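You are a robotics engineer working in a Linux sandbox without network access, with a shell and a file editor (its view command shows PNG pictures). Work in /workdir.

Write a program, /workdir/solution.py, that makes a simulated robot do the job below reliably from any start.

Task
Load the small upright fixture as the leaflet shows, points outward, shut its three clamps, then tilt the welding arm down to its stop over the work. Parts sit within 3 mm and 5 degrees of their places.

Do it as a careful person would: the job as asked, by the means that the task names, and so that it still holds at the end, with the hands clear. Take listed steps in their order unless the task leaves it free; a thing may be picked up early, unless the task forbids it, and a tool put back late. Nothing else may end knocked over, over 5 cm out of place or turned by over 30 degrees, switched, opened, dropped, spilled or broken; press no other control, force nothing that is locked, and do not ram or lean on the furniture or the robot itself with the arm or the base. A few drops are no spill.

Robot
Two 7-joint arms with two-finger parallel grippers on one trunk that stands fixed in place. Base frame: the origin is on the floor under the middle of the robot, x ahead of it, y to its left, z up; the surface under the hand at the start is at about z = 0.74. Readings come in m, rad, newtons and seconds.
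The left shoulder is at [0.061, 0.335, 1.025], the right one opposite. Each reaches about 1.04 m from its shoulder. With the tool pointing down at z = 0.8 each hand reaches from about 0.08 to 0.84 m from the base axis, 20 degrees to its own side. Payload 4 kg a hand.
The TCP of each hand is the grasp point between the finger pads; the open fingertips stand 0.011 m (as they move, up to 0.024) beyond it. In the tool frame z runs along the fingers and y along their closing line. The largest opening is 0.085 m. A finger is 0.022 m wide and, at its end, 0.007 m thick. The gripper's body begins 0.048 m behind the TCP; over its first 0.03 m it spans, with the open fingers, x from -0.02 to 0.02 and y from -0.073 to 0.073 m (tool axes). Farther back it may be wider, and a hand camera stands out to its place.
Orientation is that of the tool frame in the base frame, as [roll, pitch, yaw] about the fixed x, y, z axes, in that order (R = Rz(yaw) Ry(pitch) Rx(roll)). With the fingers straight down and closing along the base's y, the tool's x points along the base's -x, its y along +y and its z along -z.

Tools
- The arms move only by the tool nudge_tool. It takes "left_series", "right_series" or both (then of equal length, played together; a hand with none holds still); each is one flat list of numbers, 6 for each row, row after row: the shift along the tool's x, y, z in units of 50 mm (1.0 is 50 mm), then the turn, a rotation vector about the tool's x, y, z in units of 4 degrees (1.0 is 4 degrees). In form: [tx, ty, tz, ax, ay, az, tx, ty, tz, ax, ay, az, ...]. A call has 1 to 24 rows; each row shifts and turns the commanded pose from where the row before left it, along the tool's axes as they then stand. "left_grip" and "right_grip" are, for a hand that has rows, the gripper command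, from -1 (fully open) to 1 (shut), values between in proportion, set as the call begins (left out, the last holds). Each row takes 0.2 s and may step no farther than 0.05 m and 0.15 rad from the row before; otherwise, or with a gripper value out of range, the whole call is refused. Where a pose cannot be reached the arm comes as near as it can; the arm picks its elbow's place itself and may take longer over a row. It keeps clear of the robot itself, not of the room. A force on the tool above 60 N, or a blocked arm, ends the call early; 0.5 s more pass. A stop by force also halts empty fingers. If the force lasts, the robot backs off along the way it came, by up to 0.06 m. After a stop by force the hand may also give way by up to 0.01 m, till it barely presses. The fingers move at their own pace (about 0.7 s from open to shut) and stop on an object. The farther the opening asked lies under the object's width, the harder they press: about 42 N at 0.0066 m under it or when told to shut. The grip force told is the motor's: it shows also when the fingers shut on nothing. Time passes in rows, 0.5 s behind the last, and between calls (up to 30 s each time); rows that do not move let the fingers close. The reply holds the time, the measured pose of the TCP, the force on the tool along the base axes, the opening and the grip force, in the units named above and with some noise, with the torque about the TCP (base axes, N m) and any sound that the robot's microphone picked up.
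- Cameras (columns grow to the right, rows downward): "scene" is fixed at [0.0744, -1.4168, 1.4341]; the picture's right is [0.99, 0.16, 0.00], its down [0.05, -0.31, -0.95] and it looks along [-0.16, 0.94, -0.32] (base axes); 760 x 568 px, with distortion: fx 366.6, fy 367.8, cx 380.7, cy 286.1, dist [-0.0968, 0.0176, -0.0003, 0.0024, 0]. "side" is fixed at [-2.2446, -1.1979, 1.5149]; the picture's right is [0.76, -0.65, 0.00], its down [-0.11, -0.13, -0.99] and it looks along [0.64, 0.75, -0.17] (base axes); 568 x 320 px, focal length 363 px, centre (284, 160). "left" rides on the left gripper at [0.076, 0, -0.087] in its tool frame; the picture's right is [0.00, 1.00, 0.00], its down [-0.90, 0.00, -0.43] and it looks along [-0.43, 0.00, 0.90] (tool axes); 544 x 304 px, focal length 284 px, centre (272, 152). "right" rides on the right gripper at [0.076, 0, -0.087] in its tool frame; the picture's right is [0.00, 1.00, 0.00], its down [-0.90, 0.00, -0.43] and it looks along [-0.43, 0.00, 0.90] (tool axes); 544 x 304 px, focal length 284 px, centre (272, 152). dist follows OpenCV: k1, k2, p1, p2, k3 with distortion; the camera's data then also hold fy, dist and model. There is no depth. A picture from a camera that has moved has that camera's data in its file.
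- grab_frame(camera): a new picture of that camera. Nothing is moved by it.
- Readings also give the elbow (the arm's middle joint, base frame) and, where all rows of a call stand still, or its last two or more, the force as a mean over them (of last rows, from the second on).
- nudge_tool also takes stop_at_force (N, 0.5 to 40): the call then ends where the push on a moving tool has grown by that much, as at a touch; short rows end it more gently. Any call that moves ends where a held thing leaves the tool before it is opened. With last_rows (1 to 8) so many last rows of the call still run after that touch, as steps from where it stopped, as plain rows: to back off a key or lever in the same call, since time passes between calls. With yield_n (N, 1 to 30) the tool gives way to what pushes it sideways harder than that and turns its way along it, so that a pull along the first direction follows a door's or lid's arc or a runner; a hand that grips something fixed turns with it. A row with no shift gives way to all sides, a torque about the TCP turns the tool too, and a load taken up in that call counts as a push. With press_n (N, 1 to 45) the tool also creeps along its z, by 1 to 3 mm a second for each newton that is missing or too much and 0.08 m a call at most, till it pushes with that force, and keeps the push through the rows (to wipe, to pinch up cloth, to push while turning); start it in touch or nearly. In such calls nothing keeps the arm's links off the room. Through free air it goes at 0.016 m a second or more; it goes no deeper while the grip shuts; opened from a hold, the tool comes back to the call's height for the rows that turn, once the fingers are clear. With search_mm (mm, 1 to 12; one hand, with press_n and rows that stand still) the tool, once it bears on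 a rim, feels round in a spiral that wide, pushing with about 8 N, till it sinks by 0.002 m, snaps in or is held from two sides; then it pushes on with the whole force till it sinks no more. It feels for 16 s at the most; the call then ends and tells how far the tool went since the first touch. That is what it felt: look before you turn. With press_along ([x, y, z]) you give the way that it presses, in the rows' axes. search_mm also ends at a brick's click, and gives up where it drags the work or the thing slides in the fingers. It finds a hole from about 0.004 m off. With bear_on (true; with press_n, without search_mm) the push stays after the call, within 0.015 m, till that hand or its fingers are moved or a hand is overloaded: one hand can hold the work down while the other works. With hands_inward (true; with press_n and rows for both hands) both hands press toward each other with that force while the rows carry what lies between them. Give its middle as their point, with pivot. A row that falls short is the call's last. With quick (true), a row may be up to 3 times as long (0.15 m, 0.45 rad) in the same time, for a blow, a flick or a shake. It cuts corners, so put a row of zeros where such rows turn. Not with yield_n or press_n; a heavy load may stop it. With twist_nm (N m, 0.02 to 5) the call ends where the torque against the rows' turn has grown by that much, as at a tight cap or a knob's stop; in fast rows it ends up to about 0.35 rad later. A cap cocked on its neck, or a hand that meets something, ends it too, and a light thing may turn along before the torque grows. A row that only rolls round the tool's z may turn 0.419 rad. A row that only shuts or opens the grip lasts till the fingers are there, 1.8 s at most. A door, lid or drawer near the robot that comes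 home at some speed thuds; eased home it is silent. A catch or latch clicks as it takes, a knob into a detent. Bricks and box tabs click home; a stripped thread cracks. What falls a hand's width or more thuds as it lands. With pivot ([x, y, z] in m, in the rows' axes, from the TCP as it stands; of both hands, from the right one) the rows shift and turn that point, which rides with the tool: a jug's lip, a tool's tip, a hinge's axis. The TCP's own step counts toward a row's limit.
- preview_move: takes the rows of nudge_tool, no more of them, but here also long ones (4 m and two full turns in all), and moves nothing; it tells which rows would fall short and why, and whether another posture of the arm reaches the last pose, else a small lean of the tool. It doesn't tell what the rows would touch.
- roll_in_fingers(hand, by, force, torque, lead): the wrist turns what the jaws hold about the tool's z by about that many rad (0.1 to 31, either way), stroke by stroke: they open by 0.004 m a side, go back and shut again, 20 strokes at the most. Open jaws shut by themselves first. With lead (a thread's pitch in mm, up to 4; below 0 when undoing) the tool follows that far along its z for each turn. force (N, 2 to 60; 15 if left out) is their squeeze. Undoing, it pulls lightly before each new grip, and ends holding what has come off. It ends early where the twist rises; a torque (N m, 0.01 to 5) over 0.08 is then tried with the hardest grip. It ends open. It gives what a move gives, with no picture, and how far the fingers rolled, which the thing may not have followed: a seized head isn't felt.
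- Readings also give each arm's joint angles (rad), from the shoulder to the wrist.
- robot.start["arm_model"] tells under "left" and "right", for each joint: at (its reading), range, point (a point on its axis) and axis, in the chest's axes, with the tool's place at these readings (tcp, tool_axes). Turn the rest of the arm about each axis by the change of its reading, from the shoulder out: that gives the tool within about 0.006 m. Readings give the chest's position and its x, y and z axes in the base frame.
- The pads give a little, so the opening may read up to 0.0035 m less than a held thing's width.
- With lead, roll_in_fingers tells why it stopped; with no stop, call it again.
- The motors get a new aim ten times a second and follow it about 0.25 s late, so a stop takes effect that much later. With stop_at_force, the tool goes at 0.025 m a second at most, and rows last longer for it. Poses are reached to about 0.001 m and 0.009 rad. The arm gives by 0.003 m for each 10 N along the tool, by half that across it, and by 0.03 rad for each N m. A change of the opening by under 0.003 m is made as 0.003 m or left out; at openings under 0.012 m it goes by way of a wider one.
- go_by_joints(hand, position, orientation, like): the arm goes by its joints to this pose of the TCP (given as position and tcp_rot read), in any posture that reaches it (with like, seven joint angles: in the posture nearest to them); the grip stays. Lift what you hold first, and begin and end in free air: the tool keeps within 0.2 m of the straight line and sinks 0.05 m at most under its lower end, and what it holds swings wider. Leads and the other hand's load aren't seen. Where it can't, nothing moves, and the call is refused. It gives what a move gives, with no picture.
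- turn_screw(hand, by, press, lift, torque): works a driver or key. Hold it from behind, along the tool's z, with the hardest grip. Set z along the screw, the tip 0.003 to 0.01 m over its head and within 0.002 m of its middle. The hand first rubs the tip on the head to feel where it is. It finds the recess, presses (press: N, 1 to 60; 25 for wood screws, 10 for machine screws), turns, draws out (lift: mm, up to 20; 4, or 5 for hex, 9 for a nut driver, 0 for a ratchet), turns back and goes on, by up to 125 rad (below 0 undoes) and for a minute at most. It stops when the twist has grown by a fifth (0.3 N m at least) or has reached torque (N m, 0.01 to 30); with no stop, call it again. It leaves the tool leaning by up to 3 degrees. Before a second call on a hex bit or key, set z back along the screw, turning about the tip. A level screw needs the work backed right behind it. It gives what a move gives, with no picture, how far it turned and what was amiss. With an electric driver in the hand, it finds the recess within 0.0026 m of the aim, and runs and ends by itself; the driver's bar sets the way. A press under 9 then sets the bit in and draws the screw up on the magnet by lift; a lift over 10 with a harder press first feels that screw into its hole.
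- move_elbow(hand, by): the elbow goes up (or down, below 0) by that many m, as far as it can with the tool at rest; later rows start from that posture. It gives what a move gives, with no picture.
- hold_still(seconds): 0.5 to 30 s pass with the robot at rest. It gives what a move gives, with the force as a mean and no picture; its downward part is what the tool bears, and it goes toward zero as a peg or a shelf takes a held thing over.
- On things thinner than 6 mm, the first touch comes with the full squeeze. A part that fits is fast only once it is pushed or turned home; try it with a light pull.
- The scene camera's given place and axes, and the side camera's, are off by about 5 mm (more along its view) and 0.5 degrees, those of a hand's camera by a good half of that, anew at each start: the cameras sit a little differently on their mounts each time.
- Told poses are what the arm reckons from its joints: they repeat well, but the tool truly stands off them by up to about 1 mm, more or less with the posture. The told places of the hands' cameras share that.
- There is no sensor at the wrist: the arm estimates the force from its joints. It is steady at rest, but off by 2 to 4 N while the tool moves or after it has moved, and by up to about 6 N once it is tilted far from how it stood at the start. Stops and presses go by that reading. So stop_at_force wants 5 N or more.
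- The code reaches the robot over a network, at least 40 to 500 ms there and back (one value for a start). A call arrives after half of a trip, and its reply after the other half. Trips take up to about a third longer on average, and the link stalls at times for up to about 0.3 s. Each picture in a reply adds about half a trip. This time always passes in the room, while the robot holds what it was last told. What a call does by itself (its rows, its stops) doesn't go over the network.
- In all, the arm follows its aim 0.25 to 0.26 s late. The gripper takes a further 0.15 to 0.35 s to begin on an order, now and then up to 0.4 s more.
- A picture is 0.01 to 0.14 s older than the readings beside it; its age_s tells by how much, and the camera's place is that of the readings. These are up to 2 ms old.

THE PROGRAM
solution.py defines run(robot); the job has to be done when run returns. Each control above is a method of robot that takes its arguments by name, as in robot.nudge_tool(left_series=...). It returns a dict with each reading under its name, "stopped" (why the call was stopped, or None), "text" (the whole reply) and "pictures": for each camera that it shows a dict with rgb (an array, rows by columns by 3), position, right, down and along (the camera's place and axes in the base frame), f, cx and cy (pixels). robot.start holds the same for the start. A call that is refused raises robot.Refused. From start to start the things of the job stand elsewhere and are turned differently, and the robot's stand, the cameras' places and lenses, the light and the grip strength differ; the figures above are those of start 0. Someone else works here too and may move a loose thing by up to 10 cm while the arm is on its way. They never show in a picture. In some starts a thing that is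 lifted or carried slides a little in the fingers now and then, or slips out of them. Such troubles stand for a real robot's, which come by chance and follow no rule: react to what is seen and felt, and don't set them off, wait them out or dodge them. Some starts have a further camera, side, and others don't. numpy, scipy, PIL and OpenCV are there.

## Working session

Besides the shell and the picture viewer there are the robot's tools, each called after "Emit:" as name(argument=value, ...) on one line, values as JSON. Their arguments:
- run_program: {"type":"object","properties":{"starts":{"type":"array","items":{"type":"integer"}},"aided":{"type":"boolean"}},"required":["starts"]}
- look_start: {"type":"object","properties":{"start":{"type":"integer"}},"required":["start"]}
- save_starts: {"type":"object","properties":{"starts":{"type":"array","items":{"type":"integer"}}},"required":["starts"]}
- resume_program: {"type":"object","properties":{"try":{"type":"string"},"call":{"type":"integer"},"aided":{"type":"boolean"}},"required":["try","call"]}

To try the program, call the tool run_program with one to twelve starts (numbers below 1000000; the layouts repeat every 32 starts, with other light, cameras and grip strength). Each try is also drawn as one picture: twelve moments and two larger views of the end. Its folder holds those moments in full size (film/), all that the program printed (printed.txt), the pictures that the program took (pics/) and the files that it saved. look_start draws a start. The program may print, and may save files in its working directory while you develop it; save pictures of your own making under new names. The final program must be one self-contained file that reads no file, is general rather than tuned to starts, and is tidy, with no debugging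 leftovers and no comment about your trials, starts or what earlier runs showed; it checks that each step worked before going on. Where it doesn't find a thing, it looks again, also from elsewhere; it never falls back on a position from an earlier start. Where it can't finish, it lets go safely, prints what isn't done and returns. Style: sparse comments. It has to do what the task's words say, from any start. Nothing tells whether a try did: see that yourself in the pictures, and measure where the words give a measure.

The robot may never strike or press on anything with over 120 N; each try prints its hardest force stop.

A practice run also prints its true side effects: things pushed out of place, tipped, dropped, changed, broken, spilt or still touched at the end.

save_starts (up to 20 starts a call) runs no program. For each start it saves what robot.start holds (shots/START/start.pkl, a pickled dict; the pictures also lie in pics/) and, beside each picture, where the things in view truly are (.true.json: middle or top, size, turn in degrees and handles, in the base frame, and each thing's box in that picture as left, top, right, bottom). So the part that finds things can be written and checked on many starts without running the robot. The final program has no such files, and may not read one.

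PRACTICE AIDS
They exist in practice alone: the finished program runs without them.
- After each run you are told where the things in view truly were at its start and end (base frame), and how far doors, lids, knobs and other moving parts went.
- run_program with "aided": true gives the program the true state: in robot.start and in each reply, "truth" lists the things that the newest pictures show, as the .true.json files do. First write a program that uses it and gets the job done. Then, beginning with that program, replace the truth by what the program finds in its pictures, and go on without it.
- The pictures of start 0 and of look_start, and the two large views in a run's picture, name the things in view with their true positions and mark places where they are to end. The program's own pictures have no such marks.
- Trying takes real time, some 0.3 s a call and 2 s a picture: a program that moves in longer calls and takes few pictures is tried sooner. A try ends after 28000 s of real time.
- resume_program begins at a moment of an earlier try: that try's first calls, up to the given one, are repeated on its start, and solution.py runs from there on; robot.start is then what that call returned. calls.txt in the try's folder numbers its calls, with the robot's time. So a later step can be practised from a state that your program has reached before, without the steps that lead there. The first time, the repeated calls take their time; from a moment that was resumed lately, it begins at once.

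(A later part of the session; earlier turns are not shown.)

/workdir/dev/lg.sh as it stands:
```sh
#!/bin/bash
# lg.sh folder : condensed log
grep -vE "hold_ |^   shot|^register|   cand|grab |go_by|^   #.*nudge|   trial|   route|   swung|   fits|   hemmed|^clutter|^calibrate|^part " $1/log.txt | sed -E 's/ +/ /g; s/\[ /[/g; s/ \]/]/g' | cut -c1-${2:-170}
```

Emit:
run_program(starts=[47,48,49,50,51,52,53,64,65,66,67,68], aided=true)

```text
start 47: the program ran to its end; ended at 981 s after 382 calls; force stops 0; side effects: none; picture: runs/018_start47/film.png
truly, at the start (base frame, m): spigot foot middle [0.33, -0.252, 0.751], turned 68.0 degrees; pointed upright middle [0.422, 0.071, 0.752], turned -79.0 degrees; spigot foot middle [0.346, -0.363, 0.751], turned -150.0 degrees; pointed upright middle [0.499, 0.168, 0.752], turned -101.0 degrees; short cross tube middle [0.326, -0.093, 0.75], turned 72.0 degrees; left fixture clamp plunger middle [0.436, -0.027, 0.892], slid to 0.0121 (shut -0.001, open 0.014); welding arm middle [0.559, -0.137, 0.932], turned to 0.0 degrees (shut 0.0, open 50.0); left fixture clamp lever middle [0.395, -0.011, 0.892], turned to 98.0 degrees (shut 0.0, open 98.0); right fixture clamp lever middle [0.395, -0.279, 0.892], turned to 98.0 degrees (shut 0.0, open 98.0); right fixture clamp plunger middle [0.436, -0.262, 0.892], slid to 0.0121 (shut -0.001, open 0.014); middle fixture clamp lever middle [0.376, -0.145, 0.862], turned to 98.0 degrees (shut 0.0, open 98.0); leaflet middle [0.794, -0.145, 1.013], turned -90.0 degrees; middle fixture clamp plunger middle [0.392, -0.145, 0.822], slid to 0.0121 (shut -0.001, open 0.014); star nut middle [0.535, 0.23, 0.751], turned -90.0 degrees; clamp bridge middle [0.415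, 0.238, 0.748], turned -90.0 degrees; star nut middle [0.535, 0.295, 0.751], turned -90.0 degrees
truly, at the end (base frame, m): spigot foot middle [0.435, -0.22, 0.781], turned 90.0 degrees; pointed upright middle [0.435, -0.22, 0.869], turned 90.0 degrees; spigot foot middle [0.435, -0.069, 0.781], turned -90.0 degrees; pointed upright middle [0.434, -0.07, 0.869], turned -90.0 degrees; short cross tube middle [0.432, -0.144, 0.82], turned 90.0 degrees; locating peg middle [0.355, 0.685, 0.772], turned -90.0 degrees
truly, parts that move: left fixture clamp plunger slides from -1 (shut) to 14 (open) mm: 12.1 at the start, 0 to 12.1 on the way, 0 at the end; welding arm turns from 0 (shut) to 50 (open) degrees: 0 at the start, 0 to 50 on the way, 50 at the end; left fixture clamp lever turns from 0 (shut) to 98 (open) degrees: 98 at the start, -0 to 98 on the way, -0 at the end; right fixture clamp lever turns from 0 (shut) to 98 (open) degrees: 98 at the start, -0 to 98 on the way, -0 at the end; right fixture clamp plunger slides from -1 (shut) to 14 (open) mm: 12.1 at the start, 0 to 12.1 on the way, 0 at the end; middle fixture clamp lever turns from 0 (shut) to 98 (open) degrees: 98 at the start, -0 to 98 on the way, -0 at the end; middle fixture clamp plunger slides from -1 (shut) to 14 (open) mm: 12.1 at the start, 0 to 12.1 on the way, 0 at the end
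load the right upright: the upright is not where it was
load the right upright: the upright is not where it was
load the right upright: the upright is not where it was
The fixture is loaded and clamped, the welding arm is down.

start 48: the program ran to its end; ended at 877 s after 422 calls; force stops 0; side effects: none; picture: runs/018_start48/film.png
truly, at the start (base frame, m): spigot foot middle [0.441, -0.262, 0.751], turned -131.0 degrees; pointed upright middle [0.569, 0.153, 0.752], turned -100.0 degrees; spigot foot middle [0.616, -0.237, 0.751], turned 112.0 degrees; pointed upright middle [0.516, 0.244, 0.752], turned -81.0 degrees; short cross tube middle [0.374, 0.033, 0.75], turned 107.0 degrees; right fixture clamp lever middle [0.445, -0.179, 0.892], turned to 98.0 degrees (shut 0.0, open 98.0); right fixture clamp plunger middle [0.486, -0.162, 0.892], slid to 0.0121 (shut -0.001, open 0.014); middle fixture clamp lever middle [0.426, -0.045, 0.862], turned to 98.0 degrees (shut 0.0, open 98.0); left fixture clamp lever middle [0.445, 0.089, 0.892], turned to 98.0 degrees (shut 0.0, open 98.0); welding arm middle [0.609, -0.037, 0.932], turned to 0.0 degrees (shut 0.0, open 50.0); left fixture clamp plunger middle [0.486, 0.073, 0.892], slid to 0.0121 (shut -0.001, open 0.014); middle fixture clamp plunger middle [0.442, -0.045, 0.822], slid to 0.0121 (shut -0.001, open 0.014)
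truly, at the end (base frame, m): spigot foot middle [0.485, -0.12, 0.781], turned -90.0 degrees; pointed upright middle [0.485, -0.12, 0.869], turned 90.0 degrees; spigot foot middle [0.485, 0.031, 0.781], turned -180.0 degrees; pointed upright middle [0.485, 0.03, 0.869], turned -90.0 degrees; short cross tube middle [0.482, -0.044, 0.82], turned 90.0 degrees
truly, parts that move: right fixture clamp lever turns from 0 (shut) to 98 (open) degrees: 98 at the start, -0 to 98 on the way, -0 at the end; right fixture clamp plunger slides from -1 (shut) to 14 (open) mm: 12.1 at the start, 0 to 12.1 on the way, 0 at the end; middle fixture clamp lever turns from 0 (shut) to 98 (open) degrees: 98 at the start, -0 to 98 on the way, -0 at the end; left fixture clamp lever turns from 0 (shut) to 98 (open) degrees: 98 at the start, -0 to 98 on the way, -0 at the end; welding arm turns from 0 (shut) to 50 (open) degrees: 0 at the start, 0 to 50 on the way, 50 at the end; left fixture clamp plunger slides from -1 (shut) to 14 (open) mm: 12.1 at the start, 0 to 12.1 on the way, 0 at the end; middle fixture clamp plunger slides from -1 (shut) to 14 (open) mm: 12.1 at the start, 0 to 12.3 on the way, 0 at the end
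The fixture is loaded and clamped, the welding arm is down.

start 49: the program ran to its end; ended at 880 s after 365 calls; force stops 0; side effects: none; picture: runs/018_start49/film.png
truly, at the start (base frame, m): spigot foot middle [0.429, -0.237, 0.751], turned 160.0 degrees; pointed upright middle [0.543, 0.16, 0.752], turned -84.0 degrees; spigot foot middle [0.686, -0.286, 0.751], turned -19.0 degrees; pointed upright middle [0.629, 0.245, 0.752], turned -93.0 degrees; short cross tube middle [0.41, 0.05, 0.75], turned 91.0 degrees; right fixture clamp lever middle [0.495, -0.179, 0.892], turned to 98.0 degrees (shut 0.0, open 98.0); right fixture clamp plunger middle [0.536, -0.162, 0.892], slid to 0.0121 (shut -0.001, open 0.014); left fixture clamp lever middle [0.495, 0.089, 0.892], turned to 98.0 degrees (shut 0.0, open 98.0); left fixture clamp plunger middle [0.536, 0.073, 0.892], slid to 0.0121 (shut -0.001, open 0.014); middle fixture clamp lever middle [0.476, -0.045, 0.862], turned to 98.0 degrees (shut 0.0, open 98.0); welding arm middle [0.659, -0.037, 0.932], turned to 0.0 degrees (shut 0.0, open 50.0); middle fixture clamp plunger middle [0.492, -0.045, 0.822], slid to 0.0121 (shut -0.001, open 0.014)
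truly, at the end (base frame, m): spigot foot middle [0.535, -0.12, 0.781], turned -180.0 degrees; pointed upright middle [0.534, -0.12, 0.869], turned 90.0 degrees; spigot foot middle [0.535, 0.031, 0.781], turned -90.0 degrees; pointed upright middle [0.535, 0.031, 0.869], turned -90.0 degrees; short cross tube middle [0.532, -0.045, 0.82], turned 90.0 degrees
truly, parts that move: right fixture clamp lever turns from 0 (shut) to 98 (open) degrees: 98 at the start, -0 to 98 on the way, -0 at the end; right fixture clamp plunger slides from -1 (shut) to 14 (open) mm: 12.1 at the start, 0 to 12.1 on the way, 0 at the end; left fixture clamp lever turns from 0 (shut) to 98 (open) degrees: 98 at the start, -0 to 98 on the way, -0 at the end; left fixture clamp plunger slides from -1 (shut) to 14 (open) mm: 12.1 at the start, 0 to 12.1 on the way, 0 at the end; middle fixture clamp lever turns from 0 (shut) to 98 (open) degrees: 98 at the start, -0 to 98 on the way, -0 at the end; welding arm turns from 0 (shut) to 50 (open) degrees: 0 at the start, 0 to 50 on the way, 50 at the end; middle fixture clamp plunger slides from -1 (shut) to 14 (open) mm: 12.1 at the start, 0 to 12.1 on the way, 0 at the end
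The fixture is loaded and clamped, the welding arm is down.

start 50: the program ran to its end; ended at 1174 s after 506 calls; force stops 0; side effects: none; picture: runs/018_start50/film.png
truly, at the start (base frame, m): spigot foot middle [0.695, -0.544, 0.751], turned -105.0 degrees; pointed upright middle [0.605, -0.134, 0.752], turned -76.0 degrees; spigot foot middle [0.477, -0.533, 0.751], turned 23.0 degrees; pointed upright middle [0.602, -0.037, 0.752], turned -85.0 degrees; short cross tube middle [0.483, -0.34, 0.75], turned -114.0 degrees; left fixture clamp lever middle [0.545, -0.211, 0.892], turned to 98.0 degrees (shut 0.0, open 98.0); right fixture clamp lever middle [0.545, -0.479, 0.892], turned to 98.0 degrees (shut 0.0, open 98.0); left fixture clamp plunger middle [0.586, -0.227, 0.892], slid to 0.0121 (shut -0.001, open 0.014); clamp bridge middle [0.565, 0.038, 0.748], turned -90.0 degrees; middle fixture clamp lever middle [0.526, -0.345, 0.862], turned to 98.0 degrees (shut 0.0, open 98.0); welding arm middle [0.709, -0.337, 0.932], turned to 0.0 degrees (shut 0.0, open 50.0); clamp bridge middle [0.565, 0.095, 0.748], turned -90.0 degrees; star nut middle [0.685, 0.03, 0.751], turned -90.0 degrees; middle fixture clamp plunger middle [0.542, -0.345, 0.822], slid to 0.0121 (shut -0.001, open 0.014); star nut middle [0.685, 0.095, 0.751], turned -90.0 degrees
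truly, at the end (base frame, m): spigot foot middle [0.585, -0.27, 0.781], turned -90.0 degrees; pointed upright middle [0.585, -0.42, 0.869], turned 91.0 degrees; spigot foot middle [0.585, -0.42, 0.781], turned 0.0 degrees; pointed upright middle [0.585, -0.27, 0.869], turned -91.0 degrees; short cross tube middle [0.582, -0.345, 0.82], turned -90.0 degrees
truly, parts that move: left fixture clamp lever turns from 0 (shut) to 98 (open) degrees: 98 at the start, -0 to 98 on the way, -0 at the end; right fixture clamp lever turns from 0 (shut) to 98 (open) degrees: 98 at the start, -0 to 98 on the way, -0 at the end; left fixture clamp plunger slides from -1 (shut) to 14 (open) mm: 12.1 at the start, 0 to 12.1 on the way, 0 at the end; middle fixture clamp lever turns from 0 (shut) to 98 (open) degrees: 98 at the start, -0 to 98 on the way, -0 at the end; welding arm turns from 0 (shut) to 50 (open) degrees: 0 at the start, 0 to 50 on the way, 50 at the end; middle fixture clamp plunger slides from -1 (shut) to 14 (open) mm: 12.1 at the start, 0 to 12.1 on the way, 0 at the end; right fixture clamp plunger slides from -1 (shut) to 14 (open) mm: 12.1 at the start, 0 to 12.1 on the way, 0 at the end
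load the left foot: the foot slipped out
load the right upright: the upright slipped out
load the right upright: the upright is not where it was
The fixture is loaded and clamped, the welding arm is down.

start 51: the program ran to its end; ended at 831 s after 377 calls; force stops 0; side effects: none; picture: runs/018_start51/film.png
truly, at the start (base frame, m): spigot foot middle [0.431, -0.248, 0.751], turned -125.0 degrees; pointed upright middle [0.504, 0.12, 0.752], turned -78.0 degrees; spigot foot middle [0.646, -0.314, 0.751], turned 20.0 degrees; pointed upright middle [0.566, 0.206, 0.752], turned -81.0 degrees; short cross tube middle [0.422, -0.121, 0.75], turned 106.0 degrees; left fixture clamp lever middle [0.495, 0.039, 0.892], turned to 98.0 degrees (shut 0.0, open 98.0); right fixture clamp lever middle [0.495, -0.229, 0.892], turned to 98.0 degrees (shut 0.0, open 98.0); right fixture clamp plunger middle [0.536, -0.213, 0.892], slid to 0.0121 (shut -0.001, open 0.014); left fixture clamp plunger middle [0.536, 0.023, 0.892], slid to 0.0121 (shut -0.001, open 0.014); middle fixture clamp lever middle [0.476, -0.095, 0.862], turned to 98.0 degrees (shut 0.0, open 98.0); middle fixture clamp plunger middle [0.492, -0.095, 0.822], slid to 0.0121 (shut -0.001, open 0.014); welding arm middle [0.659, -0.087, 0.932], turned to 0.0 degrees (shut 0.0, open 50.0); clamp bridge middle [0.515, 0.288, 0.748], turned -90.0 degrees; clamp bridge middle [0.515, 0.345, 0.748], turned -90.0 degrees; star nut middle [0.635, 0.28, 0.751], turned -90.0 degrees; star nut middle [0.635, 0.345, 0.751], turned -90.0 degrees
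truly, at the end (base frame, m): spigot foot middle [0.535, -0.17, 0.781], turned -90.0 degrees; pointed upright middle [0.535, -0.17, 0.868], turned 91.0 degrees; spigot foot middle [0.535, -0.02, 0.781], turned 0.0 degrees; pointed upright middle [0.535, -0.02, 0.869], turned -90.0 degrees; short cross tube middle [0.532, -0.096, 0.82], turned 90.0 degrees
truly, parts that move: left fixture clamp lever turns from 0 (shut) to 98 (open) degrees: 98 at the start, -0 to 98 on the way, -0 at the end; right fixture clamp lever turns from 0 (shut) to 98 (open) degrees: 98 at the start, -0 to 98 on the way, -0 at the end; right fixture clamp plunger slides from -1 (shut) to 14 (open) mm: 12.1 at the start, 0 to 12.1 on the way, 0 at the end; left fixture clamp plunger slides from -1 (shut) to 14 (open) mm: 12.1 at the start, 0 to 12.1 on the way, 0 at the end; middle fixture clamp lever turns from 0 (shut) to 98 (open) degrees: 98 at the start, -0 to 98 on the way, -0 at the end; middle fixture clamp plunger slides from -1 (shut) to 14 (open) mm: 12.1 at the start, 0 to 12.1 on the way, 0 at the end; welding arm turns from 0 (shut) to 50 (open) degrees: 0 at the start, 0 to 50 on the way, 50 at the end
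The fixture is loaded and clamped, the welding arm is down.

start 52: the program ran to its end; ended at 933 s after 436 calls; force stops 0; side effects: none; picture: runs/018_start52/film.png
truly, at the start (base frame, m): spigot foot middle [0.749, -0.245, 0.751], turned 120.0 degrees; pointed upright middle [0.555, 0.192, 0.752], turned -93.0 degrees; spigot foot middle [0.485, -0.287, 0.751], turned -21.0 degrees; pointed upright middle [0.567, 0.25, 0.752], turned -85.0 degrees; short cross tube middle [0.498, 0.039, 0.75], turned -106.0 degrees; right fixture clamp lever middle [0.545, -0.179, 0.892], turned to 98.0 degrees (shut 0.0, open 98.0); left fixture clamp lever middle [0.545, 0.089, 0.892], turned to 98.0 degrees (shut 0.0, open 98.0); right fixture clamp plunger middle [0.586, -0.163, 0.892], slid to 0.0121 (shut -0.001, open 0.014); left fixture clamp plunger middle [0.586, 0.073, 0.892], slid to 0.0121 (shut -0.001, open 0.014); middle fixture clamp lever middle [0.526, -0.045, 0.862], turned to 98.0 degrees (shut 0.0, open 98.0); middle fixture clamp plunger middle [0.542, -0.045, 0.822], slid to 0.0121 (shut -0.001, open 0.014); welding arm middle [0.709, -0.037, 0.932], turned to 0.0 degrees (shut 0.0, open 50.0); clamp bridge middle [0.565, 0.338, 0.748], turned -90.0 degrees; clamp bridge middle [0.565, 0.395, 0.748], turned -90.0 degrees
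truly, at the end (base frame, m): spigot foot middle [0.585, 0.03, 0.781], turned 180.0 degrees; pointed upright middle [0.584, -0.12, 0.869], turned 91.0 degrees; spigot foot middle [0.585, -0.12, 0.781], turned 0.0 degrees; pointed upright middle [0.585, 0.03, 0.869], turned -90.0 degrees; short cross tube middle [0.582, -0.045, 0.82], turned -90.0 degrees
truly, parts that move: right fixture clamp lever turns from 0 (shut) to 98 (open) degrees: 98 at the start, -0 to 98 on the way, -0 at the end; left fixture clamp lever turns from 0 (shut) to 98 (open) degrees: 98 at the start, -0 to 98 on the way, -0 at the end; right fixture clamp plunger slides from -1 (shut) to 14 (open) mm: 12.1 at the start, 0 to 12.1 on the way, 0 at the end; left fixture clamp plunger slides from -1 (shut) to 14 (open) mm: 12.1 at the start, 0 to 12.1 on the way, 0 at the end; middle fixture clamp lever turns from 0 (shut) to 98 (open) degrees: 98 at the start, -0 to 98 on the way, -0 at the end; middle fixture clamp plunger slides from -1 (shut) to 14 (open) mm: 12.1 at the start, 0 to 12.1 on the way, 0 at the end; welding arm turns from 0 (shut) to 50 (open) degrees: 0 at the start, 0 to 50 on the way, 50 at the end
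load the left foot: the foot slipped out
The fixture is loaded and clamped, the welding arm is down.

start 53: the program ran to its end; ended at 980 s after 407 calls; force stops 0; side effects: none; picture: runs/018_start53/film.png
truly, at the start (base frame, m): spigot foot middle [0.426, -0.327, 0.751], turned -144.0 degrees; pointed upright middle [0.465, 0.126, 0.752], turned -90.0 degrees; spigot foot middle [0.583, -0.31, 0.751], turned 67.0 degrees; pointed upright middle [0.44, 0.19, 0.752], turned -96.0 degrees; short cross tube middle [0.374, -0.04, 0.75], turned -66.0 degrees; right fixture clamp lever middle [0.445, -0.229, 0.892], turned to 98.0 degrees (shut 0.0, open 98.0); right fixture clamp plunger middle [0.486, -0.212, 0.892], slid to 0.0121 (shut -0.001, open 0.014); left fixture clamp lever middle [0.445, 0.039, 0.892], turned to 98.0 degrees (shut 0.0, open 98.0); left fixture clamp plunger middle [0.486, 0.023, 0.892], slid to 0.0121 (shut -0.001, open 0.014); middle fixture clamp lever middle [0.426, -0.095, 0.862], turned to 98.0 degrees (shut 0.0, open 98.0); welding arm middle [0.609, -0.087, 0.932], turned to 0.0 degrees (shut 0.0, open 50.0); middle fixture clamp plunger middle [0.442, -0.095, 0.822], slid to 0.0121 (shut -0.001, open 0.014)
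truly, at the end (base frame, m): spigot foot middle [0.485, -0.17, 0.781], turned -90.0 degrees; pointed upright middle [0.485, -0.17, 0.869], turned 90.0 degrees; spigot foot middle [0.485, -0.019, 0.781], turned 90.0 degrees; pointed upright middle [0.485, -0.02, 0.869], turned -90.0 degrees; short cross tube middle [0.482, -0.094, 0.82], turned -90.0 degrees
truly, parts that move: right fixture clamp lever turns from 0 (shut) to 98 (open) degrees: 98 at the start, -0 to 98 on the way, -0 at the end; right fixture clamp plunger slides from -1 (shut) to 14 (open) mm: 12.1 at the start, 0 to 12.1 on the way, 0 at the end; left fixture clamp lever turns from 0 (shut) to 98 (open) degrees: 98 at the start, -0 to 98 on the way, -0 at the end; left fixture clamp plunger slides from -1 (shut) to 14 (open) mm: 12.1 at the start, 0 to 12.1 on the way, 0 at the end; middle fixture clamp lever turns from 0 (shut) to 98 (open) degrees: 98 at the start, -0 to 98 on the way, -0 at the end; welding arm turns from 0 (shut) to 50 (open) degrees: 0 at the start, 0 to 50 on the way, 50 at the end; middle fixture clamp plunger slides from -1 (shut) to 14 (open) mm: 12.1 at the start, 0 to 12.2 on the way, 0 at the end
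The fixture is loaded and clamped, the welding arm is down.

start 64: the program ran to its end; ended at 1091 s after 467 calls; force stops 0; side effects: none; picture: runs/018_start64/film.png
truly, at the start (base frame, m): spigot foot middle [0.288, -0.319, 0.751], turned -101.0 degrees; pointed upright middle [0.374, 0.133, 0.752], turned -88.0 degrees; spigot foot middle [0.536, -0.324, 0.751], turned 168.0 degrees; pointed upright middle [0.381, 0.19, 0.752], turned -92.0 degrees; short cross tube middle [0.31, -0.179, 0.75], turned -90.0 degrees; welding arm middle [0.509, -0.087, 0.932], turned to 0.0 degrees (shut 0.0, open 50.0); left fixture clamp plunger middle [0.386, 0.023, 0.892], slid to 0.0121 (shut -0.001, open 0.014); right fixture clamp lever middle [0.345, -0.229, 0.892], turned to 98.0 degrees (shut 0.0, open 98.0); right fixture clamp plunger middle [0.386, -0.212, 0.892], slid to 0.0121 (shut -0.001, open 0.014); leaflet middle [0.74, -0.098, 1.013], turned -90.0 degrees; left fixture clamp lever middle [0.345, 0.039, 0.892], turned to 98.0 degrees (shut 0.0, open 98.0); middle fixture clamp lever middle [0.326, -0.095, 0.862], turned to 98.0 degrees (shut 0.0, open 98.0); middle fixture clamp plunger middle [0.342, -0.095, 0.822], slid to 0.0121 (shut -0.001, open 0.014); star nut middle [0.485, 0.28, 0.751], turned -90.0 degrees; star nut middle [0.485, 0.345, 0.751], turned -90.0 degrees; clamp bridge middle [0.365, 0.288, 0.748], turned -90.0 degrees
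truly, at the end (base frame, m): spigot foot middle [0.385, -0.17, 0.781], turned -90.0 degrees; pointed upright middle [0.385, -0.17, 0.869], turned 90.0 degrees; spigot foot middle [0.385, -0.019, 0.781], turned -90.0 degrees; pointed upright middle [0.385, -0.02, 0.868], turned -90.0 degrees; short cross tube middle [0.382, -0.095, 0.82], turned -90.0 degrees; locating peg middle [0.305, 0.735, 0.772], turned -90.0 degrees; locating peg middle [0.353, 0.735, 0.772], turned -90.0 degrees
truly, parts that move: welding arm turns from 0 (shut) to 50 (open) degrees: 0 at the start, 0 to 50 on the way, 50 at the end; left fixture clamp plunger slides from -1 (shut) to 14 (open) mm: 12.1 at the start, 0 to 12.1 on the way, 0 at the end; right fixture clamp lever turns from 0 (shut) to 98 (open) degrees: 98 at the start, -0 to 98 on the way, -0 at the end; right fixture clamp plunger slides from -1 (shut) to 14 (open) mm: 12.1 at the start, 0 to 12.1 on the way, 0 at the end; left fixture clamp lever turns from 0 (shut) to 98 (open) degrees: 98 at the start, -0 to 98 on the way, -0 at the end; middle fixture clamp lever turns from 0 (shut) to 98 (open) degrees: 98 at the start, -0 to 98 on the way, -0 at the end; middle fixture clamp plunger slides from -1 (shut) to 14 (open) mm: 12.1 at the start, 0 to 12.1 on the way, 0 at the end
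The fixture is loaded and clamped, the welding arm is down.

start 65: the program ran to its end; ended at 1033 s after 431 calls; force stops 0; side effects: none; picture: runs/018_start65/film.png
truly, at the start (base frame, m): spigot foot middle [0.351, -0.346, 0.751], turned 37.0 degrees; pointed upright middle [0.358, 0.114, 0.752], turned -87.0 degrees; spigot foot middle [0.556, -0.221, 0.751], turned 10.0 degrees; pointed upright middle [0.366, 0.191, 0.752], turned -103.0 degrees; short cross tube middle [0.283, 0.012, 0.75], turned -98.0 degrees; right fixture clamp plunger middle [0.386, -0.213, 0.892], slid to 0.0121 (shut -0.001, open 0.014); right fixture clamp lever middle [0.345, -0.229, 0.892], turned to 98.0 degrees (shut 0.0, open 98.0); left fixture clamp plunger middle [0.386, 0.023, 0.892], slid to 0.0121 (shut -0.001, open 0.014); left fixture clamp lever middle [0.345, 0.039, 0.892], turned to 98.0 degrees (shut 0.0, open 98.0); welding arm middle [0.509, -0.087, 0.932], turned to 0.0 degrees (shut 0.0, open 50.0); middle fixture clamp lever middle [0.326, -0.095, 0.862], turned to 98.0 degrees (shut 0.0, open 98.0); middle fixture clamp plunger middle [0.342, -0.095, 0.822], slid to 0.0121 (shut -0.001, open 0.014); star nut middle [0.485, 0.28, 0.751], turned -90.0 degrees; clamp bridge middle [0.365, 0.288, 0.748], turned -90.0 degrees; leaflet middle [0.744, -0.095, 1.013], turned -90.0 degrees; star nut middle [0.485, 0.345, 0.751], turned -90.0 degrees
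truly, at the end (base frame, m): spigot foot middle [0.385, -0.17, 0.781], turned 90.0 degrees; pointed upright middle [0.384, -0.17, 0.869], turned 90.0 degrees; spigot foot middle [0.385, -0.02, 0.781], turned -90.0 degrees; pointed upright middle [0.385, -0.02, 0.869], turned -90.0 degrees; short cross tube middle [0.382, -0.096, 0.82], turned -90.0 degrees; locating peg middle [0.305, 0.735, 0.772], turned -90.0 degrees; locating peg middle [0.353, 0.735, 0.772], turned -90.0 degrees
truly, parts that move: right fixture clamp plunger slides from -1 (shut) to 14 (open) mm: 12.1 at the start, 0 to 12.1 on the way, 0 at the end; right fixture clamp lever turns from 0 (shut) to 98 (open) degrees: 98 at the start, -0 to 98 on the way, -0 at the end; left fixture clamp plunger slides from -1 (shut) to 14 (open) mm: 12.1 at the start, 0 to 12.1 on the way, 0 at the end; left fixture clamp lever turns from 0 (shut) to 98 (open) degrees: 98 at the start, -0 to 98 on the way, -0 at the end; welding arm turns from 0 (shut) to 50 (open) degrees: 0 at the start, 0 to 50 on the way, 50 at the end; middle fixture clamp lever turns from 0 (shut) to 98 (open) degrees: 98 at the start, -0 to 98 on the way, -0 at the end; middle fixture clamp plunger slides from -1 (shut) to 14 (open) mm: 12.1 at the start, 0 to 12.1 on the way, 0 at the end
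load the right upright: the upright is not where it was
The fixture is loaded and clamped, the welding arm is down.

start 66: the program ran to its end; ended at 702 s after 284 calls; force stops 0; side effects: stand post0 on the floor; picture: runs/018_start66/film.png
truly, at the start (base frame, m): spigot foot middle [0.658, -0.472, 0.751], turned 41.0 degrees; pointed upright middle [0.624, -0.187, 0.752], turned -95.0 degrees; spigot foot middle [0.493, -0.618, 0.751], turned -136.0 degrees; pointed upright middle [0.55, -0.114, 0.752], turned -99.0 degrees; short cross tube middle [0.431, -0.392, 0.75], turned 92.0 degrees; left fixture clamp lever middle [0.495, -0.261, 0.892], turned to 98.0 degrees (shut 0.0, open 98.0); left fixture clamp plunger middle [0.536, -0.277, 0.892], slid to 0.0121 (shut -0.001, open 0.014); right fixture clamp lever middle [0.496, -0.529, 0.892], turned to 98.0 degrees (shut 0.0, open 98.0); clamp bridge middle [0.515, -0.012, 0.748], turned -90.0 degrees; middle fixture clamp lever middle [0.476, -0.395, 0.862], turned to 98.0 degrees (shut 0.0, open 98.0); clamp bridge middle [0.515, 0.045, 0.748], turned -90.0 degrees; star nut middle [0.635, -0.02, 0.751], turned -90.0 degrees; star nut middle [0.635, 0.045, 0.751], turned -90.0 degrees; right fixture clamp plunger middle [0.536, -0.512, 0.892], slid to 0.0121 (shut -0.001, open 0.014); welding arm middle [0.659, -0.387, 0.932], turned to 0.0 degrees (shut 0.0, open 50.0)
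truly, at the end (base frame, m): spigot foot middle [0.535, -0.32, 0.781], turned 0.0 degrees; pointed upright middle [0.589, -0.072, 0.012], turned -54.0 degrees; spigot foot middle [0.536, -0.47, 0.781], turned -180.0 degrees; pointed upright middle [0.55, -0.114, 0.752], turned -99.0 degrees; short cross tube middle [0.431, -0.392, 0.75], turned 92.0 degrees; right fixture clamp lever middle [0.496, -0.529, 0.892], turned to 98.0 degrees (shut 0.0, open 98.0)
truly, parts that move: left fixture clamp lever turns from 0 (shut) to 98 (open) degrees: 98 at the start, 98 to 98 on the way, 98 at the end; left fixture clamp plunger slides from -1 (shut) to 14 (open) mm: 12.1 at the start, 12.1 to 12.1 on the way, 12.1 at the end; right fixture clamp lever turns from 0 (shut) to 98 (open) degrees: 98 at the start, 98 to 98 on the way, 98 at the end; middle fixture clamp lever turns from 0 (shut) to 98 (open) degrees: 98 at the start, 98 to 98 on the way, 98 at the end; right fixture clamp plunger slides from -1 (shut) to 14 (open) mm: 12.1 at the start, 12.1 to 12.1 on the way, 12.1 at the end; welding arm turns from 0 (shut) to 50 (open) degrees: 0 at the start, 0 to 0 on the way, 0 at the end; middle fixture clamp plunger slides from -1 (shut) to 14 (open) mm: 12.1 at the start, 12.1 to 12.1 on the way, 12.1 at the end
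load the right upright: the upright slipped out
the upright was not found
Not done: find the upright, load the right upright, load the left upright, load the cross tube, check the loaded parts, shut the left clamp, shut the right clamp, shut the middle clamp, check the clamped parts, tilt the welding arm.

start 67: the program ran to its end; ended at 904 s after 427 calls; force stops 0; side effects: none; picture: runs/018_start67/film.png
truly, at the start (base frame, m): spigot foot middle [0.354, -0.252, 0.751], turned 50.0 degrees; pointed upright middle [0.398, 0.162, 0.752], turned -87.0 degrees; spigot foot middle [0.578, -0.215, 0.751], turned -45.0 degrees; pointed upright middle [0.444, 0.241, 0.752], turned -98.0 degrees; short cross tube middle [0.324, -0.004, 0.75], turned 82.0 degrees; right fixture clamp lever middle [0.395, -0.179, 0.892], turned to 98.0 degrees (shut 0.0, open 98.0); left fixture clamp lever middle [0.395, 0.089, 0.892], turned to 98.0 degrees (shut 0.0, open 98.0); right fixture clamp plunger middle [0.436, -0.162, 0.892], slid to 0.0121 (shut -0.001, open 0.014); left fixture clamp plunger middle [0.436, 0.073, 0.892], slid to 0.0121 (shut -0.001, open 0.014); middle fixture clamp lever middle [0.376, -0.045, 0.862], turned to 98.0 degrees (shut 0.0, open 98.0); welding arm middle [0.559, -0.037, 0.932], turned to 0.0 degrees (shut 0.0, open 50.0); middle fixture clamp plunger middle [0.392, -0.045, 0.822], slid to 0.0121 (shut -0.001, open 0.014)
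truly, at the end (base frame, m): spigot foot middle [0.435, -0.12, 0.781], turned 90.0 degrees; pointed upright middle [0.435, -0.12, 0.869], turned 90.0 degrees; spigot foot middle [0.434, 0.031, 0.781], turned -90.0 degrees; pointed upright middle [0.434, 0.03, 0.869], turned -90.0 degrees; short cross tube middle [0.432, -0.044, 0.82], turned 90.0 degrees
truly, parts that move: right fixture clamp lever turns from 0 (shut) to 98 (open) degrees: 98 at the start, -0 to 98 on the way, -0 at the end; left fixture clamp lever turns from 0 (shut) to 98 (open) degrees: 98 at the start, -0 to 98 on the way, -0 at the end; right fixture clamp plunger slides from -1 (shut) to 14 (open) mm: 12.1 at the start, 0 to 12.1 on the way, 0 at the end; left fixture clamp plunger slides from -1 (shut) to 14 (open) mm: 12.1 at the start, 0 to 12.1 on the way, 0 at the end; middle fixture clamp lever turns from 0 (shut) to 98 (open) degrees: 98 at the start, -0 to 98 on the way, -0 at the end; welding arm turns from 0 (shut) to 50 (open) degrees: 0 at the start, 0 to 50 on the way, 50 at the end; middle fixture clamp plunger slides from -1 (shut) to 14 (open) mm: 12.1 at the start, 0 to 12.1 on the way, 0 at the end
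The fixture is loaded and clamped, the welding arm is down.

start 68: the program ran to its end; ended at 831 s after 393 calls; force stops 0; side effects: none; picture: runs/018_start68/film.png
truly, at the start (base frame, m): spigot foot middle [0.606, -0.154, 0.751], turned 120.0 degrees; pointed upright middle [0.362, 0.18, 0.752], turned -90.0 degrees; spigot foot middle [0.301, -0.263, 0.751], turned -168.0 degrees; pointed upright middle [0.372, 0.246, 0.752], turned -99.0 degrees; short cross tube middle [0.5, 0.133, 0.75], turned 102.0 degrees; right fixture clamp plunger middle [0.386, -0.162, 0.892], slid to 0.0121 (shut -0.001, open 0.014); right fixture clamp lever middle [0.345, -0.179, 0.892], turned to 98.0 degrees (shut 0.0, open 98.0); welding arm middle [0.509, -0.037, 0.932], turned to 0.0 degrees (shut 0.0, open 50.0); middle fixture clamp lever middle [0.326, -0.045, 0.862], turned to 98.0 degrees (shut 0.0, open 98.0); left fixture clamp plunger middle [0.386, 0.073, 0.892], slid to 0.0121 (shut -0.001, open 0.014); left fixture clamp lever middle [0.345, 0.089, 0.892], turned to 98.0 degrees (shut 0.0, open 98.0); middle fixture clamp plunger middle [0.342, -0.045, 0.822], slid to 0.0121 (shut -0.001, open 0.014); leaflet middle [0.744, -0.045, 1.013], turned -90.0 degrees; star nut middle [0.485, 0.33, 0.751], turned -90.0 degrees; clamp bridge middle [0.365, 0.338, 0.748], turned -90.0 degrees; star nut middle [0.485, 0.395, 0.751], turned -90.0 degrees
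truly, at the end (base frame, m): spigot foot middle [0.385, -0.12, 0.781], turned 90.0 degrees; pointed upright middle [0.384, -0.12, 0.868], turned 90.0 degrees; spigot foot middle [0.385, 0.031, 0.781], turned 180.0 degrees; pointed upright middle [0.384, 0.03, 0.869], turned -90.0 degrees; short cross tube middle [0.382, -0.045, 0.82], turned 90.0 degrees; locating peg middle [0.305, 0.785, 0.772], turned -90.0 degrees
truly, parts that move: right fixture clamp plunger slides from -1 (shut) to 14 (open) mm: 12.1 at the start, 0 to 12.1 on the way, 0 at the end; right fixture clamp lever turns from 0 (shut) to 98 (open) degrees: 98 at the start, -0 to 98 on the way, -0 at the end; welding arm turns from 0 (shut) to 50 (open) degrees: 0 at the start, 0 to 50 on the way, 50 at the end; middle fixture clamp lever turns from 0 (shut) to 98 (open) degrees: 98 at the start, -0 to 98 on the way, -0 at the end; left fixture clamp plunger slides from -1 (shut) to 14 (open) mm: 12.1 at the start, 0 to 12.1 on the way, 0 at the end; left fixture clamp lever turns from 0 (shut) to 98 (open) degrees: 98 at the start, -0 to 98 on the way, -0 at the end; middle fixture clamp plunger slides from -1 (shut) to 14 (open) mm: 12.1 at the start, 0 to 12.1 on the way, 0 at the end
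The fixture is loaded and clamped, the welding arm is down.
```

```bash
cd /workdir; bash dev/lg.sh runs/018_start66 | grep -v searched | grep -n "" | sed -n '/PICK right upright/,$p' | head -30; echo; grep -n "" runs/018_start66/log.txt | grep -A25 "PUT right upright" | cut -c1-260 | head -60
```

```text
41:PICK right upright right None 0 [107.6 206.6 27.8] [0. -14.9 175.4] [140. 196. 0.] [-0. -0. -60.]
42:locate upright [-0.19 0.21 1.07 0.05 0.11 0.03] 0.92 63 [21, 27, 26, 26, 13, 20, 20, 24, 25, 25, 23] 0.15 [-2. 215.7 12.1] [38. 90. 33.3] ERR [1.1 0.2 0.1 0.3 90.]
43:locate upright [-0.12 0.23 -0.06 0.11 0.1 0.03] 0.85 65 [21, 21, 23, 21, 17, 21, 20, 17, 17, 14, 15] 0 [-2. 215.9 12.2] [141.8 89.9 137.1] ERR [1. 0.2 0.1 0.2 90.]
44:hold [-0.54 -0.1 0.22] [0.05 0.08 0.04] ERR [0.2 2. -0.1 0. 90.]
45:PUT right upright right None 0 [107.6 206.6 27.8] [0. -14.9 175.4] [140. 196. 0.] [-0. -0. -60.]
46:hold [-0.03 0.05 0.05] [-0.02 -0.04 0.05] ERR [0.7 0. -0.5 -0.1 0.]
47:lowered to -0.26
48: chain 20 [('right', array([-0., -76., 35.]), 7.6)]
49:PICK right upright right right upright 0 [143.7 190.8 161.6] [-0. -0. 120.] [-0.3 -75.9 34.8] [-0. -0. 180.]
50:locate upright [0.07 -0.14 -0.02 0.05 -0.03 -0.56] 0.96 54 [25, 21, 25, 23, 23, 22, 24, 8, 7, 2, 6] 0 [140.7 195.9 -0.] [0. -0. -60.6] ERR [0.1 -0.1 -0.1 -0.6 0.]
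51:locate upright [-0.21 -0.03 -0.04 -0.02 -0.04 -0.28] 0.9 55 [22, 22, 13, -1, 1, 4, 19, 6, 3, -5, -4] 0 [140.5 196.1 -0.1] [0. -0.1 -60.8] ERR [-0.1 0.2 -0.2 -0.8 0.]
52:hold [-0.78 0.06 -0.21] [0.03 0.01 0.] ERR [1.2 0.8 0.3 0.1 0.]
53:PUT right upright right right upright 0 [143.7 190.8 161.6] [-0. -0. 120.] [-0.3 -75.9 34.8] [-0. -0. 180.]
54:SETBACK the upright slipped out
55: astray [('[2. -87.2 34.8] [-0. -0. 172.]', 0.0)] [0, 0, 0, 0, 0, 0, 0, 0, 0, 0, 0, -1]
56: astray [('[3.1 58.1 34.9] [0.1 2.9 87.3]', 0.16)] [-12, -13, -13, -14, -14, -14, -15, -15, -15, -15, -15, -16]
57: astray [('[-0.7 73. 34.8] [0.4 0.1 172.9]', 0.46)] [-1, -2, -4, -4, -4, -5, -5, -5, -5, -5, -5, -5]
58:GIVING UP the upright was not found

419:PUT right upright right None 0 [107.6 206.6  27.8] [  0.  -14.9 175.4] [140. 196.   0.] [ -0.  -0. -60.]
420:   #174 t=361 cpu=51 nudge {'right_series': 7} -> [100.9 209.9  87.9] [ 17.8   9.4 156.2] w=25.0 F=[ 0.2 -1.5 -4.6]  LOAD [ 0.6  1.7 -0.   8.1 66. ] 
421:   #175 t=364 cpu=51 nudge {'right_series': 12, 'stop_at_force': 16} -> [ 91.2 216.7 128.2] [ 21.9  42.  144.5] w=25.0 F=[-0.1 -2.6 -7.5]  LOAD [ 0.9  1.3 -0.9 -9.1 34. ] 
422:   #176 t=367 cpu=51 nudge {'right_series': 11} -> [131.2 210.1 149.4] [  0.1  75.2 120. ] w=25.0 F=[ 0.01 -3.7  -6.9 ]  LOAD [-0.1  2.  -1.1 -0.1  0. ] 
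423:   #177 t=368 cpu=51 hold_ {'seconds': 0.5} -> [131.4 210.5 149. ] [  0.1  75.2 120.1] w=25.0 F=[-0.09 -3.4  -6.2 ]  LOAD [ 0.1  1.5 -0.5  0.   0. ] 
424:   #178 grab right
425:   shot 30 hold upright
426:register [-0.81 -1.    1.13  0.06  0.19  0.04] 377 0.84
427:   fits [(25, 1.0), (23, 1.0), (23, 0.9), (18, 0.8), (22, 0.9), (21, 0.9), (10, 0.8), (20, 0.9), (23, 1.0), (17, 0.9), (17, 0.9)]
428:hold [-0.03  0.05  0.05] [-0.02 -0.04  0.05] ERR [ 0.7  0.  -0.5 -0.1  0. ]
429:   #179 t=369 cpu=51 nudge {'right_series': 1, 'stop_at_force': 10} -> [131.  210.3 149. ] [  0.4  75.2 120.2] w=25.0 F=[ 0.49 -2.8  -6.2 ]  LOAD [ 0.7  0.1 -0.4 -0.1  0. ] 
430:   #180 t=370 cpu=51 nudge {'right_series': 3, 'stop_at_force': 7} -> [131.7 210.5 144.5] [  0.3  75.2 120.1] w=25.0 F=[-0.21 -1.61 -6.5 ]  LOAD [ 0.4  0.3 -0.9 -0.1  0. ] 
431:   #181 t=372 cpu=51 nudge {'right_series': 3, 'stop_at_force': 7} -> [131.6 210.1 140. ] [  0.4  75.2 120.7] w=25.0 F=[-0.51 -0.41 -5.7 ]  LOAD [ 0.4 -0.  -0.4  0.4  0. ] 
432:   #182 t=374 cpu=51 nudge {'right_series': 9, 'stop_at_force': 7} -> [132.4 210.7 123.2] [  0.4  75.  120.2] w=25.0 F=[-0.71 -2.71 -6.2 ]  LOAD [ 0.1  0.6 -1.3 -0.1  0. ] 
433:   #183 t=375 cpu=51 nudge {'right_series': 3, 'stop_at_force': 7} -> [131.4 209.8 117.4] [ -1.4  75.2 118.4] w=25.0 F=[ 0.49 -1.3  -4.9 ]  LOAD [ 0.2  0.7 -1.  -0.2  0. ] 
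434:   #184 t=377 cpu=51 nudge {'right_series': 5, 'stop_at_force': 7} -> [132.4 210.5 111.2] [ -0.3  75.1 119.5] w=25.0 F=[ 1.61 -2.2   0.6 ]  LOAD [ 0.1  0.4 -1.3 -0.1  0. ] 
435:   #185 t=378 cpu=51 nudge {'right_series': 4, 'stop_at_force': 7} -> [132.5 210.2 111.1] [ -0.4  75.2 119.4] w=25.0 F=[ 0.9 -1.6 -1.9] stopped in row 4 (right hand): the force on the tool changed by as much as was asked; the  LOAD [ 0.2  0.  -1.4 -0.1  0.
436:lowered to -0.26
437:   #186 t=380 cpu=51 nudge {'right_series': 5, 'right_grip': 0.08235294117647063} -> [132.5 210.3 111.2] [  1.2  75.  121. ] w=38.6 F=[ 1.3 -2.3 -2.8]   
438:   #187 t=382 cpu=51 nudge {'right_series': 8, 'stop_at_force': 12} -> [132.9 210.1 149.2] [  1.3  75.  121. ] w=38.6 F=[ 1.7 -3.3 -2.4]   
439:   hemmed [0.25]
440:   trial 0 right [143.7 190.8 161.6] [ -0.  -0. 120.] [ -6.3 -75.9 196.4] [-0. -0. -0.] 5.9 -0.4 (0, 1)
441:   searched 604
442:   trial 1 right [143.7 190.8 161.6] [ -0.  -0. 120.] [ -6.3 -75.9 196.4] [-0. -0. -0.] 5.5 2.1 (0, 1)
443:   trial 0 right [145.4 187.9 161.1] [  0. -12. 120.] [ -9.7 -75.9 195.9] [ -0. -12.  -0.] 7.2 -0.3 (0, 1)
444:   searched 596
--
479:PUT right upright right right upright 0 [143.7 190.8 161.6] [ -0.  -0. 120.] [ -0.3 -75.9  34.8] [ -0.  -0. 180.]
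480:   #205 t=417 cpu=55 nudge {'right_series': 24} -> [137.  190.5 187.1] [ 0.8  0.2 61.4] w=19.5 F=[-1.89 -2.41  1.21]  LOAD [ 1.6  1.4 23.8 -1.6  1. ] 
481:   #206 t=422 cpu=55 nudge {'right_series': 24} -> [133.5 196.  196.7] [0.3 0.1 2.6] w=11.3 F=[-0.7 -0.5  1.4]  LOAD [ 4.2  0.7 32.4 -3.4  5. ] 
482:   #207 t=428 cpu=55 nudge {'right_series': 24} -> [ 10.3 231.1 197.6] [-0.1  0.3  0.4] w=3.1 F=[ 0.8 -1.3 -3.4]  LOAD [-23.3  -1.   34.3   0.4  18. ] 
483:   #208 t=433 cpu=55 nudge {'right_series': 24} -> [-96.6 184.6 198.3] [-0.   0.2  0.3] w=3.1 F=[-0.11  0.79 -2.7 ]  LOAD [-22.   -4.4  35.    0.3  16. ] 
484:   #209 t=437 cpu=55 nudge {'right_series': 19} -> [-136.2   89.   198.8] [-0.1  0.2  0.3] w=3.1 F=[-0.1  -0.11 -3.  ]  LOAD [-20.6  -9.1  35.5   0.3  15. ] 
485:SETBACK the upright slipped out
486:   #210 t=440 cpu=55 nudge {'right_series': 5, 'right_grip': 0.08235294117647063} -> [-136.2   89.2  198.1] [-0.1  0.2  0.3] w=38.6 F=[-0.9 -0.2  0.9]   ['heard: thud, thud']
487:   #211 t=441 cpu=55 nudge {'right_series': 6, 'stop_at_force': 10} -> [-136.2   88.4  220.4] [-0.1  0.2  0.3] w=38.6 F=[-0.99 -2.01 -2.  ]   
488:   searched 468
489:   route (0.69, 0.0, 3) 0.65
490:   #212 t=444 cpu=55 nudge {'right_series': 7} -> [-245.    88.9  267.4] [-0.2 -3.8  0.3] w=38.6 F=[-0.59 -1.3   0.  ]   
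491:   #213 t=446 cpu=55 nudge {'right_series': 5, 'right_grip': -1.0} -> [-244.9   88.9  267.5] [-0.2 -3.8  0.3] w=85.0 F=[-0.69 -1.4   0.  ]   
492:   #214 t=447 cpu=55 hold_ {'seconds': 0.5} -> [-244.9   88.9  267.5] [-0.2 -3.8  0.3] w=85.0 F=[-0.59 -1.3   0.  ]   
493:   #215 grab right
494:   shot 34 survey
495:register [-0.18 -0.02 -0.1   0.   -0.01  0.  ] 209 0.92
496:   cand upright [-114.   104.6   12.5] [ -90.     0.  -178.5] [(0.64, 0.29), (0.64, 0.33), (0.64, 0.29), (0.64, 0.27), (0.6, 0.3), (0.6, 0.31), (0.69, 0.28), (0.69, 0.31)] 76
497:   cand upright [-113.1   64.4   12.5] [ -90.    -0.  -178.3] [(0.64, 0.27), (0.65, 0.34), (0.64, 0.28), (0.65, 0.35), (0.6, 0.3), (0.6, 0.37), (0.68, 0.27), (0.7, 0.35)] 85
498:   searched 459
499:   route (1.65, 0.0, 16) 0.71
500:   #216 t=454 cpu=57 nudge {'right_series': 24} -> [-204.6  145.   268.1] [  1.    3.4 155.1] w=85.0 F=[ 0.31 -2.1  -0.2 ]   
501:   #217 t=459 cpu=57 nudge {'right_series': 22} -> [-168.7  196.2  267.1] [ -0.3  -4.1 -69.6] w=85.0 F=[-0.69 -1.6   0.  ]   
502:   #218 t=460 cpu=57 hold_ {'seconds': 0.5} -> [-168.8  196.5  267.2] [ -0.3  -4.1 -69.7] w=85.0 F=[-0.69 -1.8  -0.1 ]   
503:   #219 grab right
504:   shot 35 survey
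```

```bash
cd /workdir; bash dev/lg.sh runs/018_start47 | grep -v searched | sed -n '/PICK right upright/,/slot right upright/p' | head -60
```

```text
PICK right upright left None 0 [6.9 220. 27.9] [0. -14.9 -168.8] [-20. 244. 0.] [-0. -0. -120.]
locate upright [-0.14 0.43 0.31 0.22 0.1 -0.] 0.73 61 [11, 11, 11, 9, 14, 10, 10, 10, 6, 10, 14] 0.15 [-101.9 199. 12.3] [-164. 90. -153.1] ERR [1.4 0.5 0.2 -0.1 90.]
locate upright [-0.12 0.23 0.12 0.01 0.14 0.01] 0.71 68 [11, 11, 9, 14, 7, 6, 12, 14, 10, 0, 7] 0 [-101.8 199.2 12.4] [177.3 89.8 -171.7] ERR [1.4 0.7 0.1 -0.1 90.]
hold [-0.85 -0.19 -0.08] [-0.19 0.77 0.08] ERR [0.6 0.6 0.7 -0.1 90.]
PUT right upright left None 0 [6.9 220. 27.9] [0. -14.9 -168.8] [-20. 244. 0.] [-0. -0. -120.]
hold [0.34 0.01 0.4] [-0.02 -0.76 0.01] ERR [0.4 0.2 1. -0. 1.]
lowered to 1.59
 chain 30 [('left', array([-0., -76., 35.]), 6.8)]
PICK right upright left right upright 0 [-24.7 236.1 161.1] [-0. -12. 60.] [-0.3 -75.9 34.8] [-0. -0. 180.]
locate upright [1.04 -0.58 -0.01 0.02 0.02 0.28] 0.5 54 [0, -3, -2, -8, -3, -2, -5, -4, -4, -1, -9] 0 [-21. 243.7 -0.] [0. 0. -119.7] ERR [-1. -0.4 -0.1 0.3 0.]
SETBACK the upright is not where it was
 chain 141 [('left', array([-20., 244., 0.]), 7.6), ('left', array([-0., -76., 35.]), 7.4)]
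PICK right upright left None 0 [-7.3 224.4 28.5] [0. 28. 116.3] [-20. 244. 0.] [-0. -0. -60.]
locate upright [7.16 -0. 5.26 12.4 0. -179.57] 0.15 70 [-28, -25, -26, -24, -28, -25, -25, -25, -27, -26, -28] 0 [48.2 128.1 12.5] [90. -0. -145.8] ERR [16.5 -39.8 -79.5 
SETBACK the upright is not where it was
 chain 113 [('left', array([140., 196., 0.]), 7.5), ('left', array([-0., -76., 35.]), 6.9)]
PICK right upright left None 0 [-18.6 247.1 28.2] [0. 15. 116.1] [140. 196. 0.] [-0. -0. 180.]
locate upright [-1.92 0. 0.02 0. 1.38 0.] 0.29 36 [-8, -9, -9, -9, -10, -10, -8, -11, -9, -12, -13] 0 [46.7 109.7 12.5] [-90. 0. 24.7] ERR [28.2 -50.8 -79.5 -35.3 0.]
SETBACK the upright is not where it was
 astray [('[-20.1 244.4 1.3] [-0. 0.1 -125.9]', 0.74)] [27, 27, 20, 20, 20, 19, 19, 19, 14, 13, 12, 12]
locate upright [-0.57 -0.1 -0.01 0.36 0.33 3.9] 0.78 159 [42, 36, 45, 39, 37, 19, 39, 38, 18, 27, 41] 0 [-19.9 244.9 1.3] [0.3 0.4 -121.9] ERR [-0.6 0.7 1.2 -1.9 0.]
 chain 12 [('right', array([-0., -76., 35.]), 7.3)]
PICK right upright right right upright 0 [-24.4 239.4 162.9] [-0.3 -0.4 58.1] [-0.3 -75.9 34.8] [-0. -0. 180.]
locate upright [-0.15 -0.39 -0.02 -0.21 0.05 4.24] 0.63 64 [5, 4, 1, 1, 8, 1, 1, 7, 3, 1, 2] 0 [-20.1 245.2 1.3] [0.2 0.4 -117.7] ERR [-0.6 0.8 1.2 2.3 0.]
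locate upright [0.59 -0.19 -0.04 -0.19 0.02 0.44] 0.56 56 [2, 3, 0, -2, -7, -3, -11, -7, 2, -3, -10] 0 [-20.6 244.8 1.3] [-0. 0.4 -117.3] ERR [-0.8 0.2 1.2 2.7 0.]
hold [-0.4 -0.02 -0.44] [-0.06 -0.6 -0.01] ERR [-0.1 -0. 1.2 -0.3 0.]
PUT right upright right right upright 0 [-24.4 239.4 162.9] [-0.3 -0.4 58.1] [-0.3 -75.9 34.8] [-0. -0. 180.]
hold [-0.03 0. 0.11] [-0.22 0.01 -0.01] ERR [-0.6 -0.7 0.1 -0.1 0.]
hold [-0.34 -0.02 0.4] [-0.1 -0.07 -0.03] ERR [0.8 -0.5 0. -0.2 0.]
lowered to 1.7
locate upright [1.63 0.6 0. -0.23 0.13 -4.5] 0.86 29 [7, 6, 12, 7, 7, 8, 8, 11, 7, 6, 7] 0 [-1.2 -76.8 34.8] [-0.2 0.1 175.5] ERR [-1.4 -1.2 -1.3 -4.5 0.]
slot right upright [-1.38 -1.99 0.] 4.508882013277687
```

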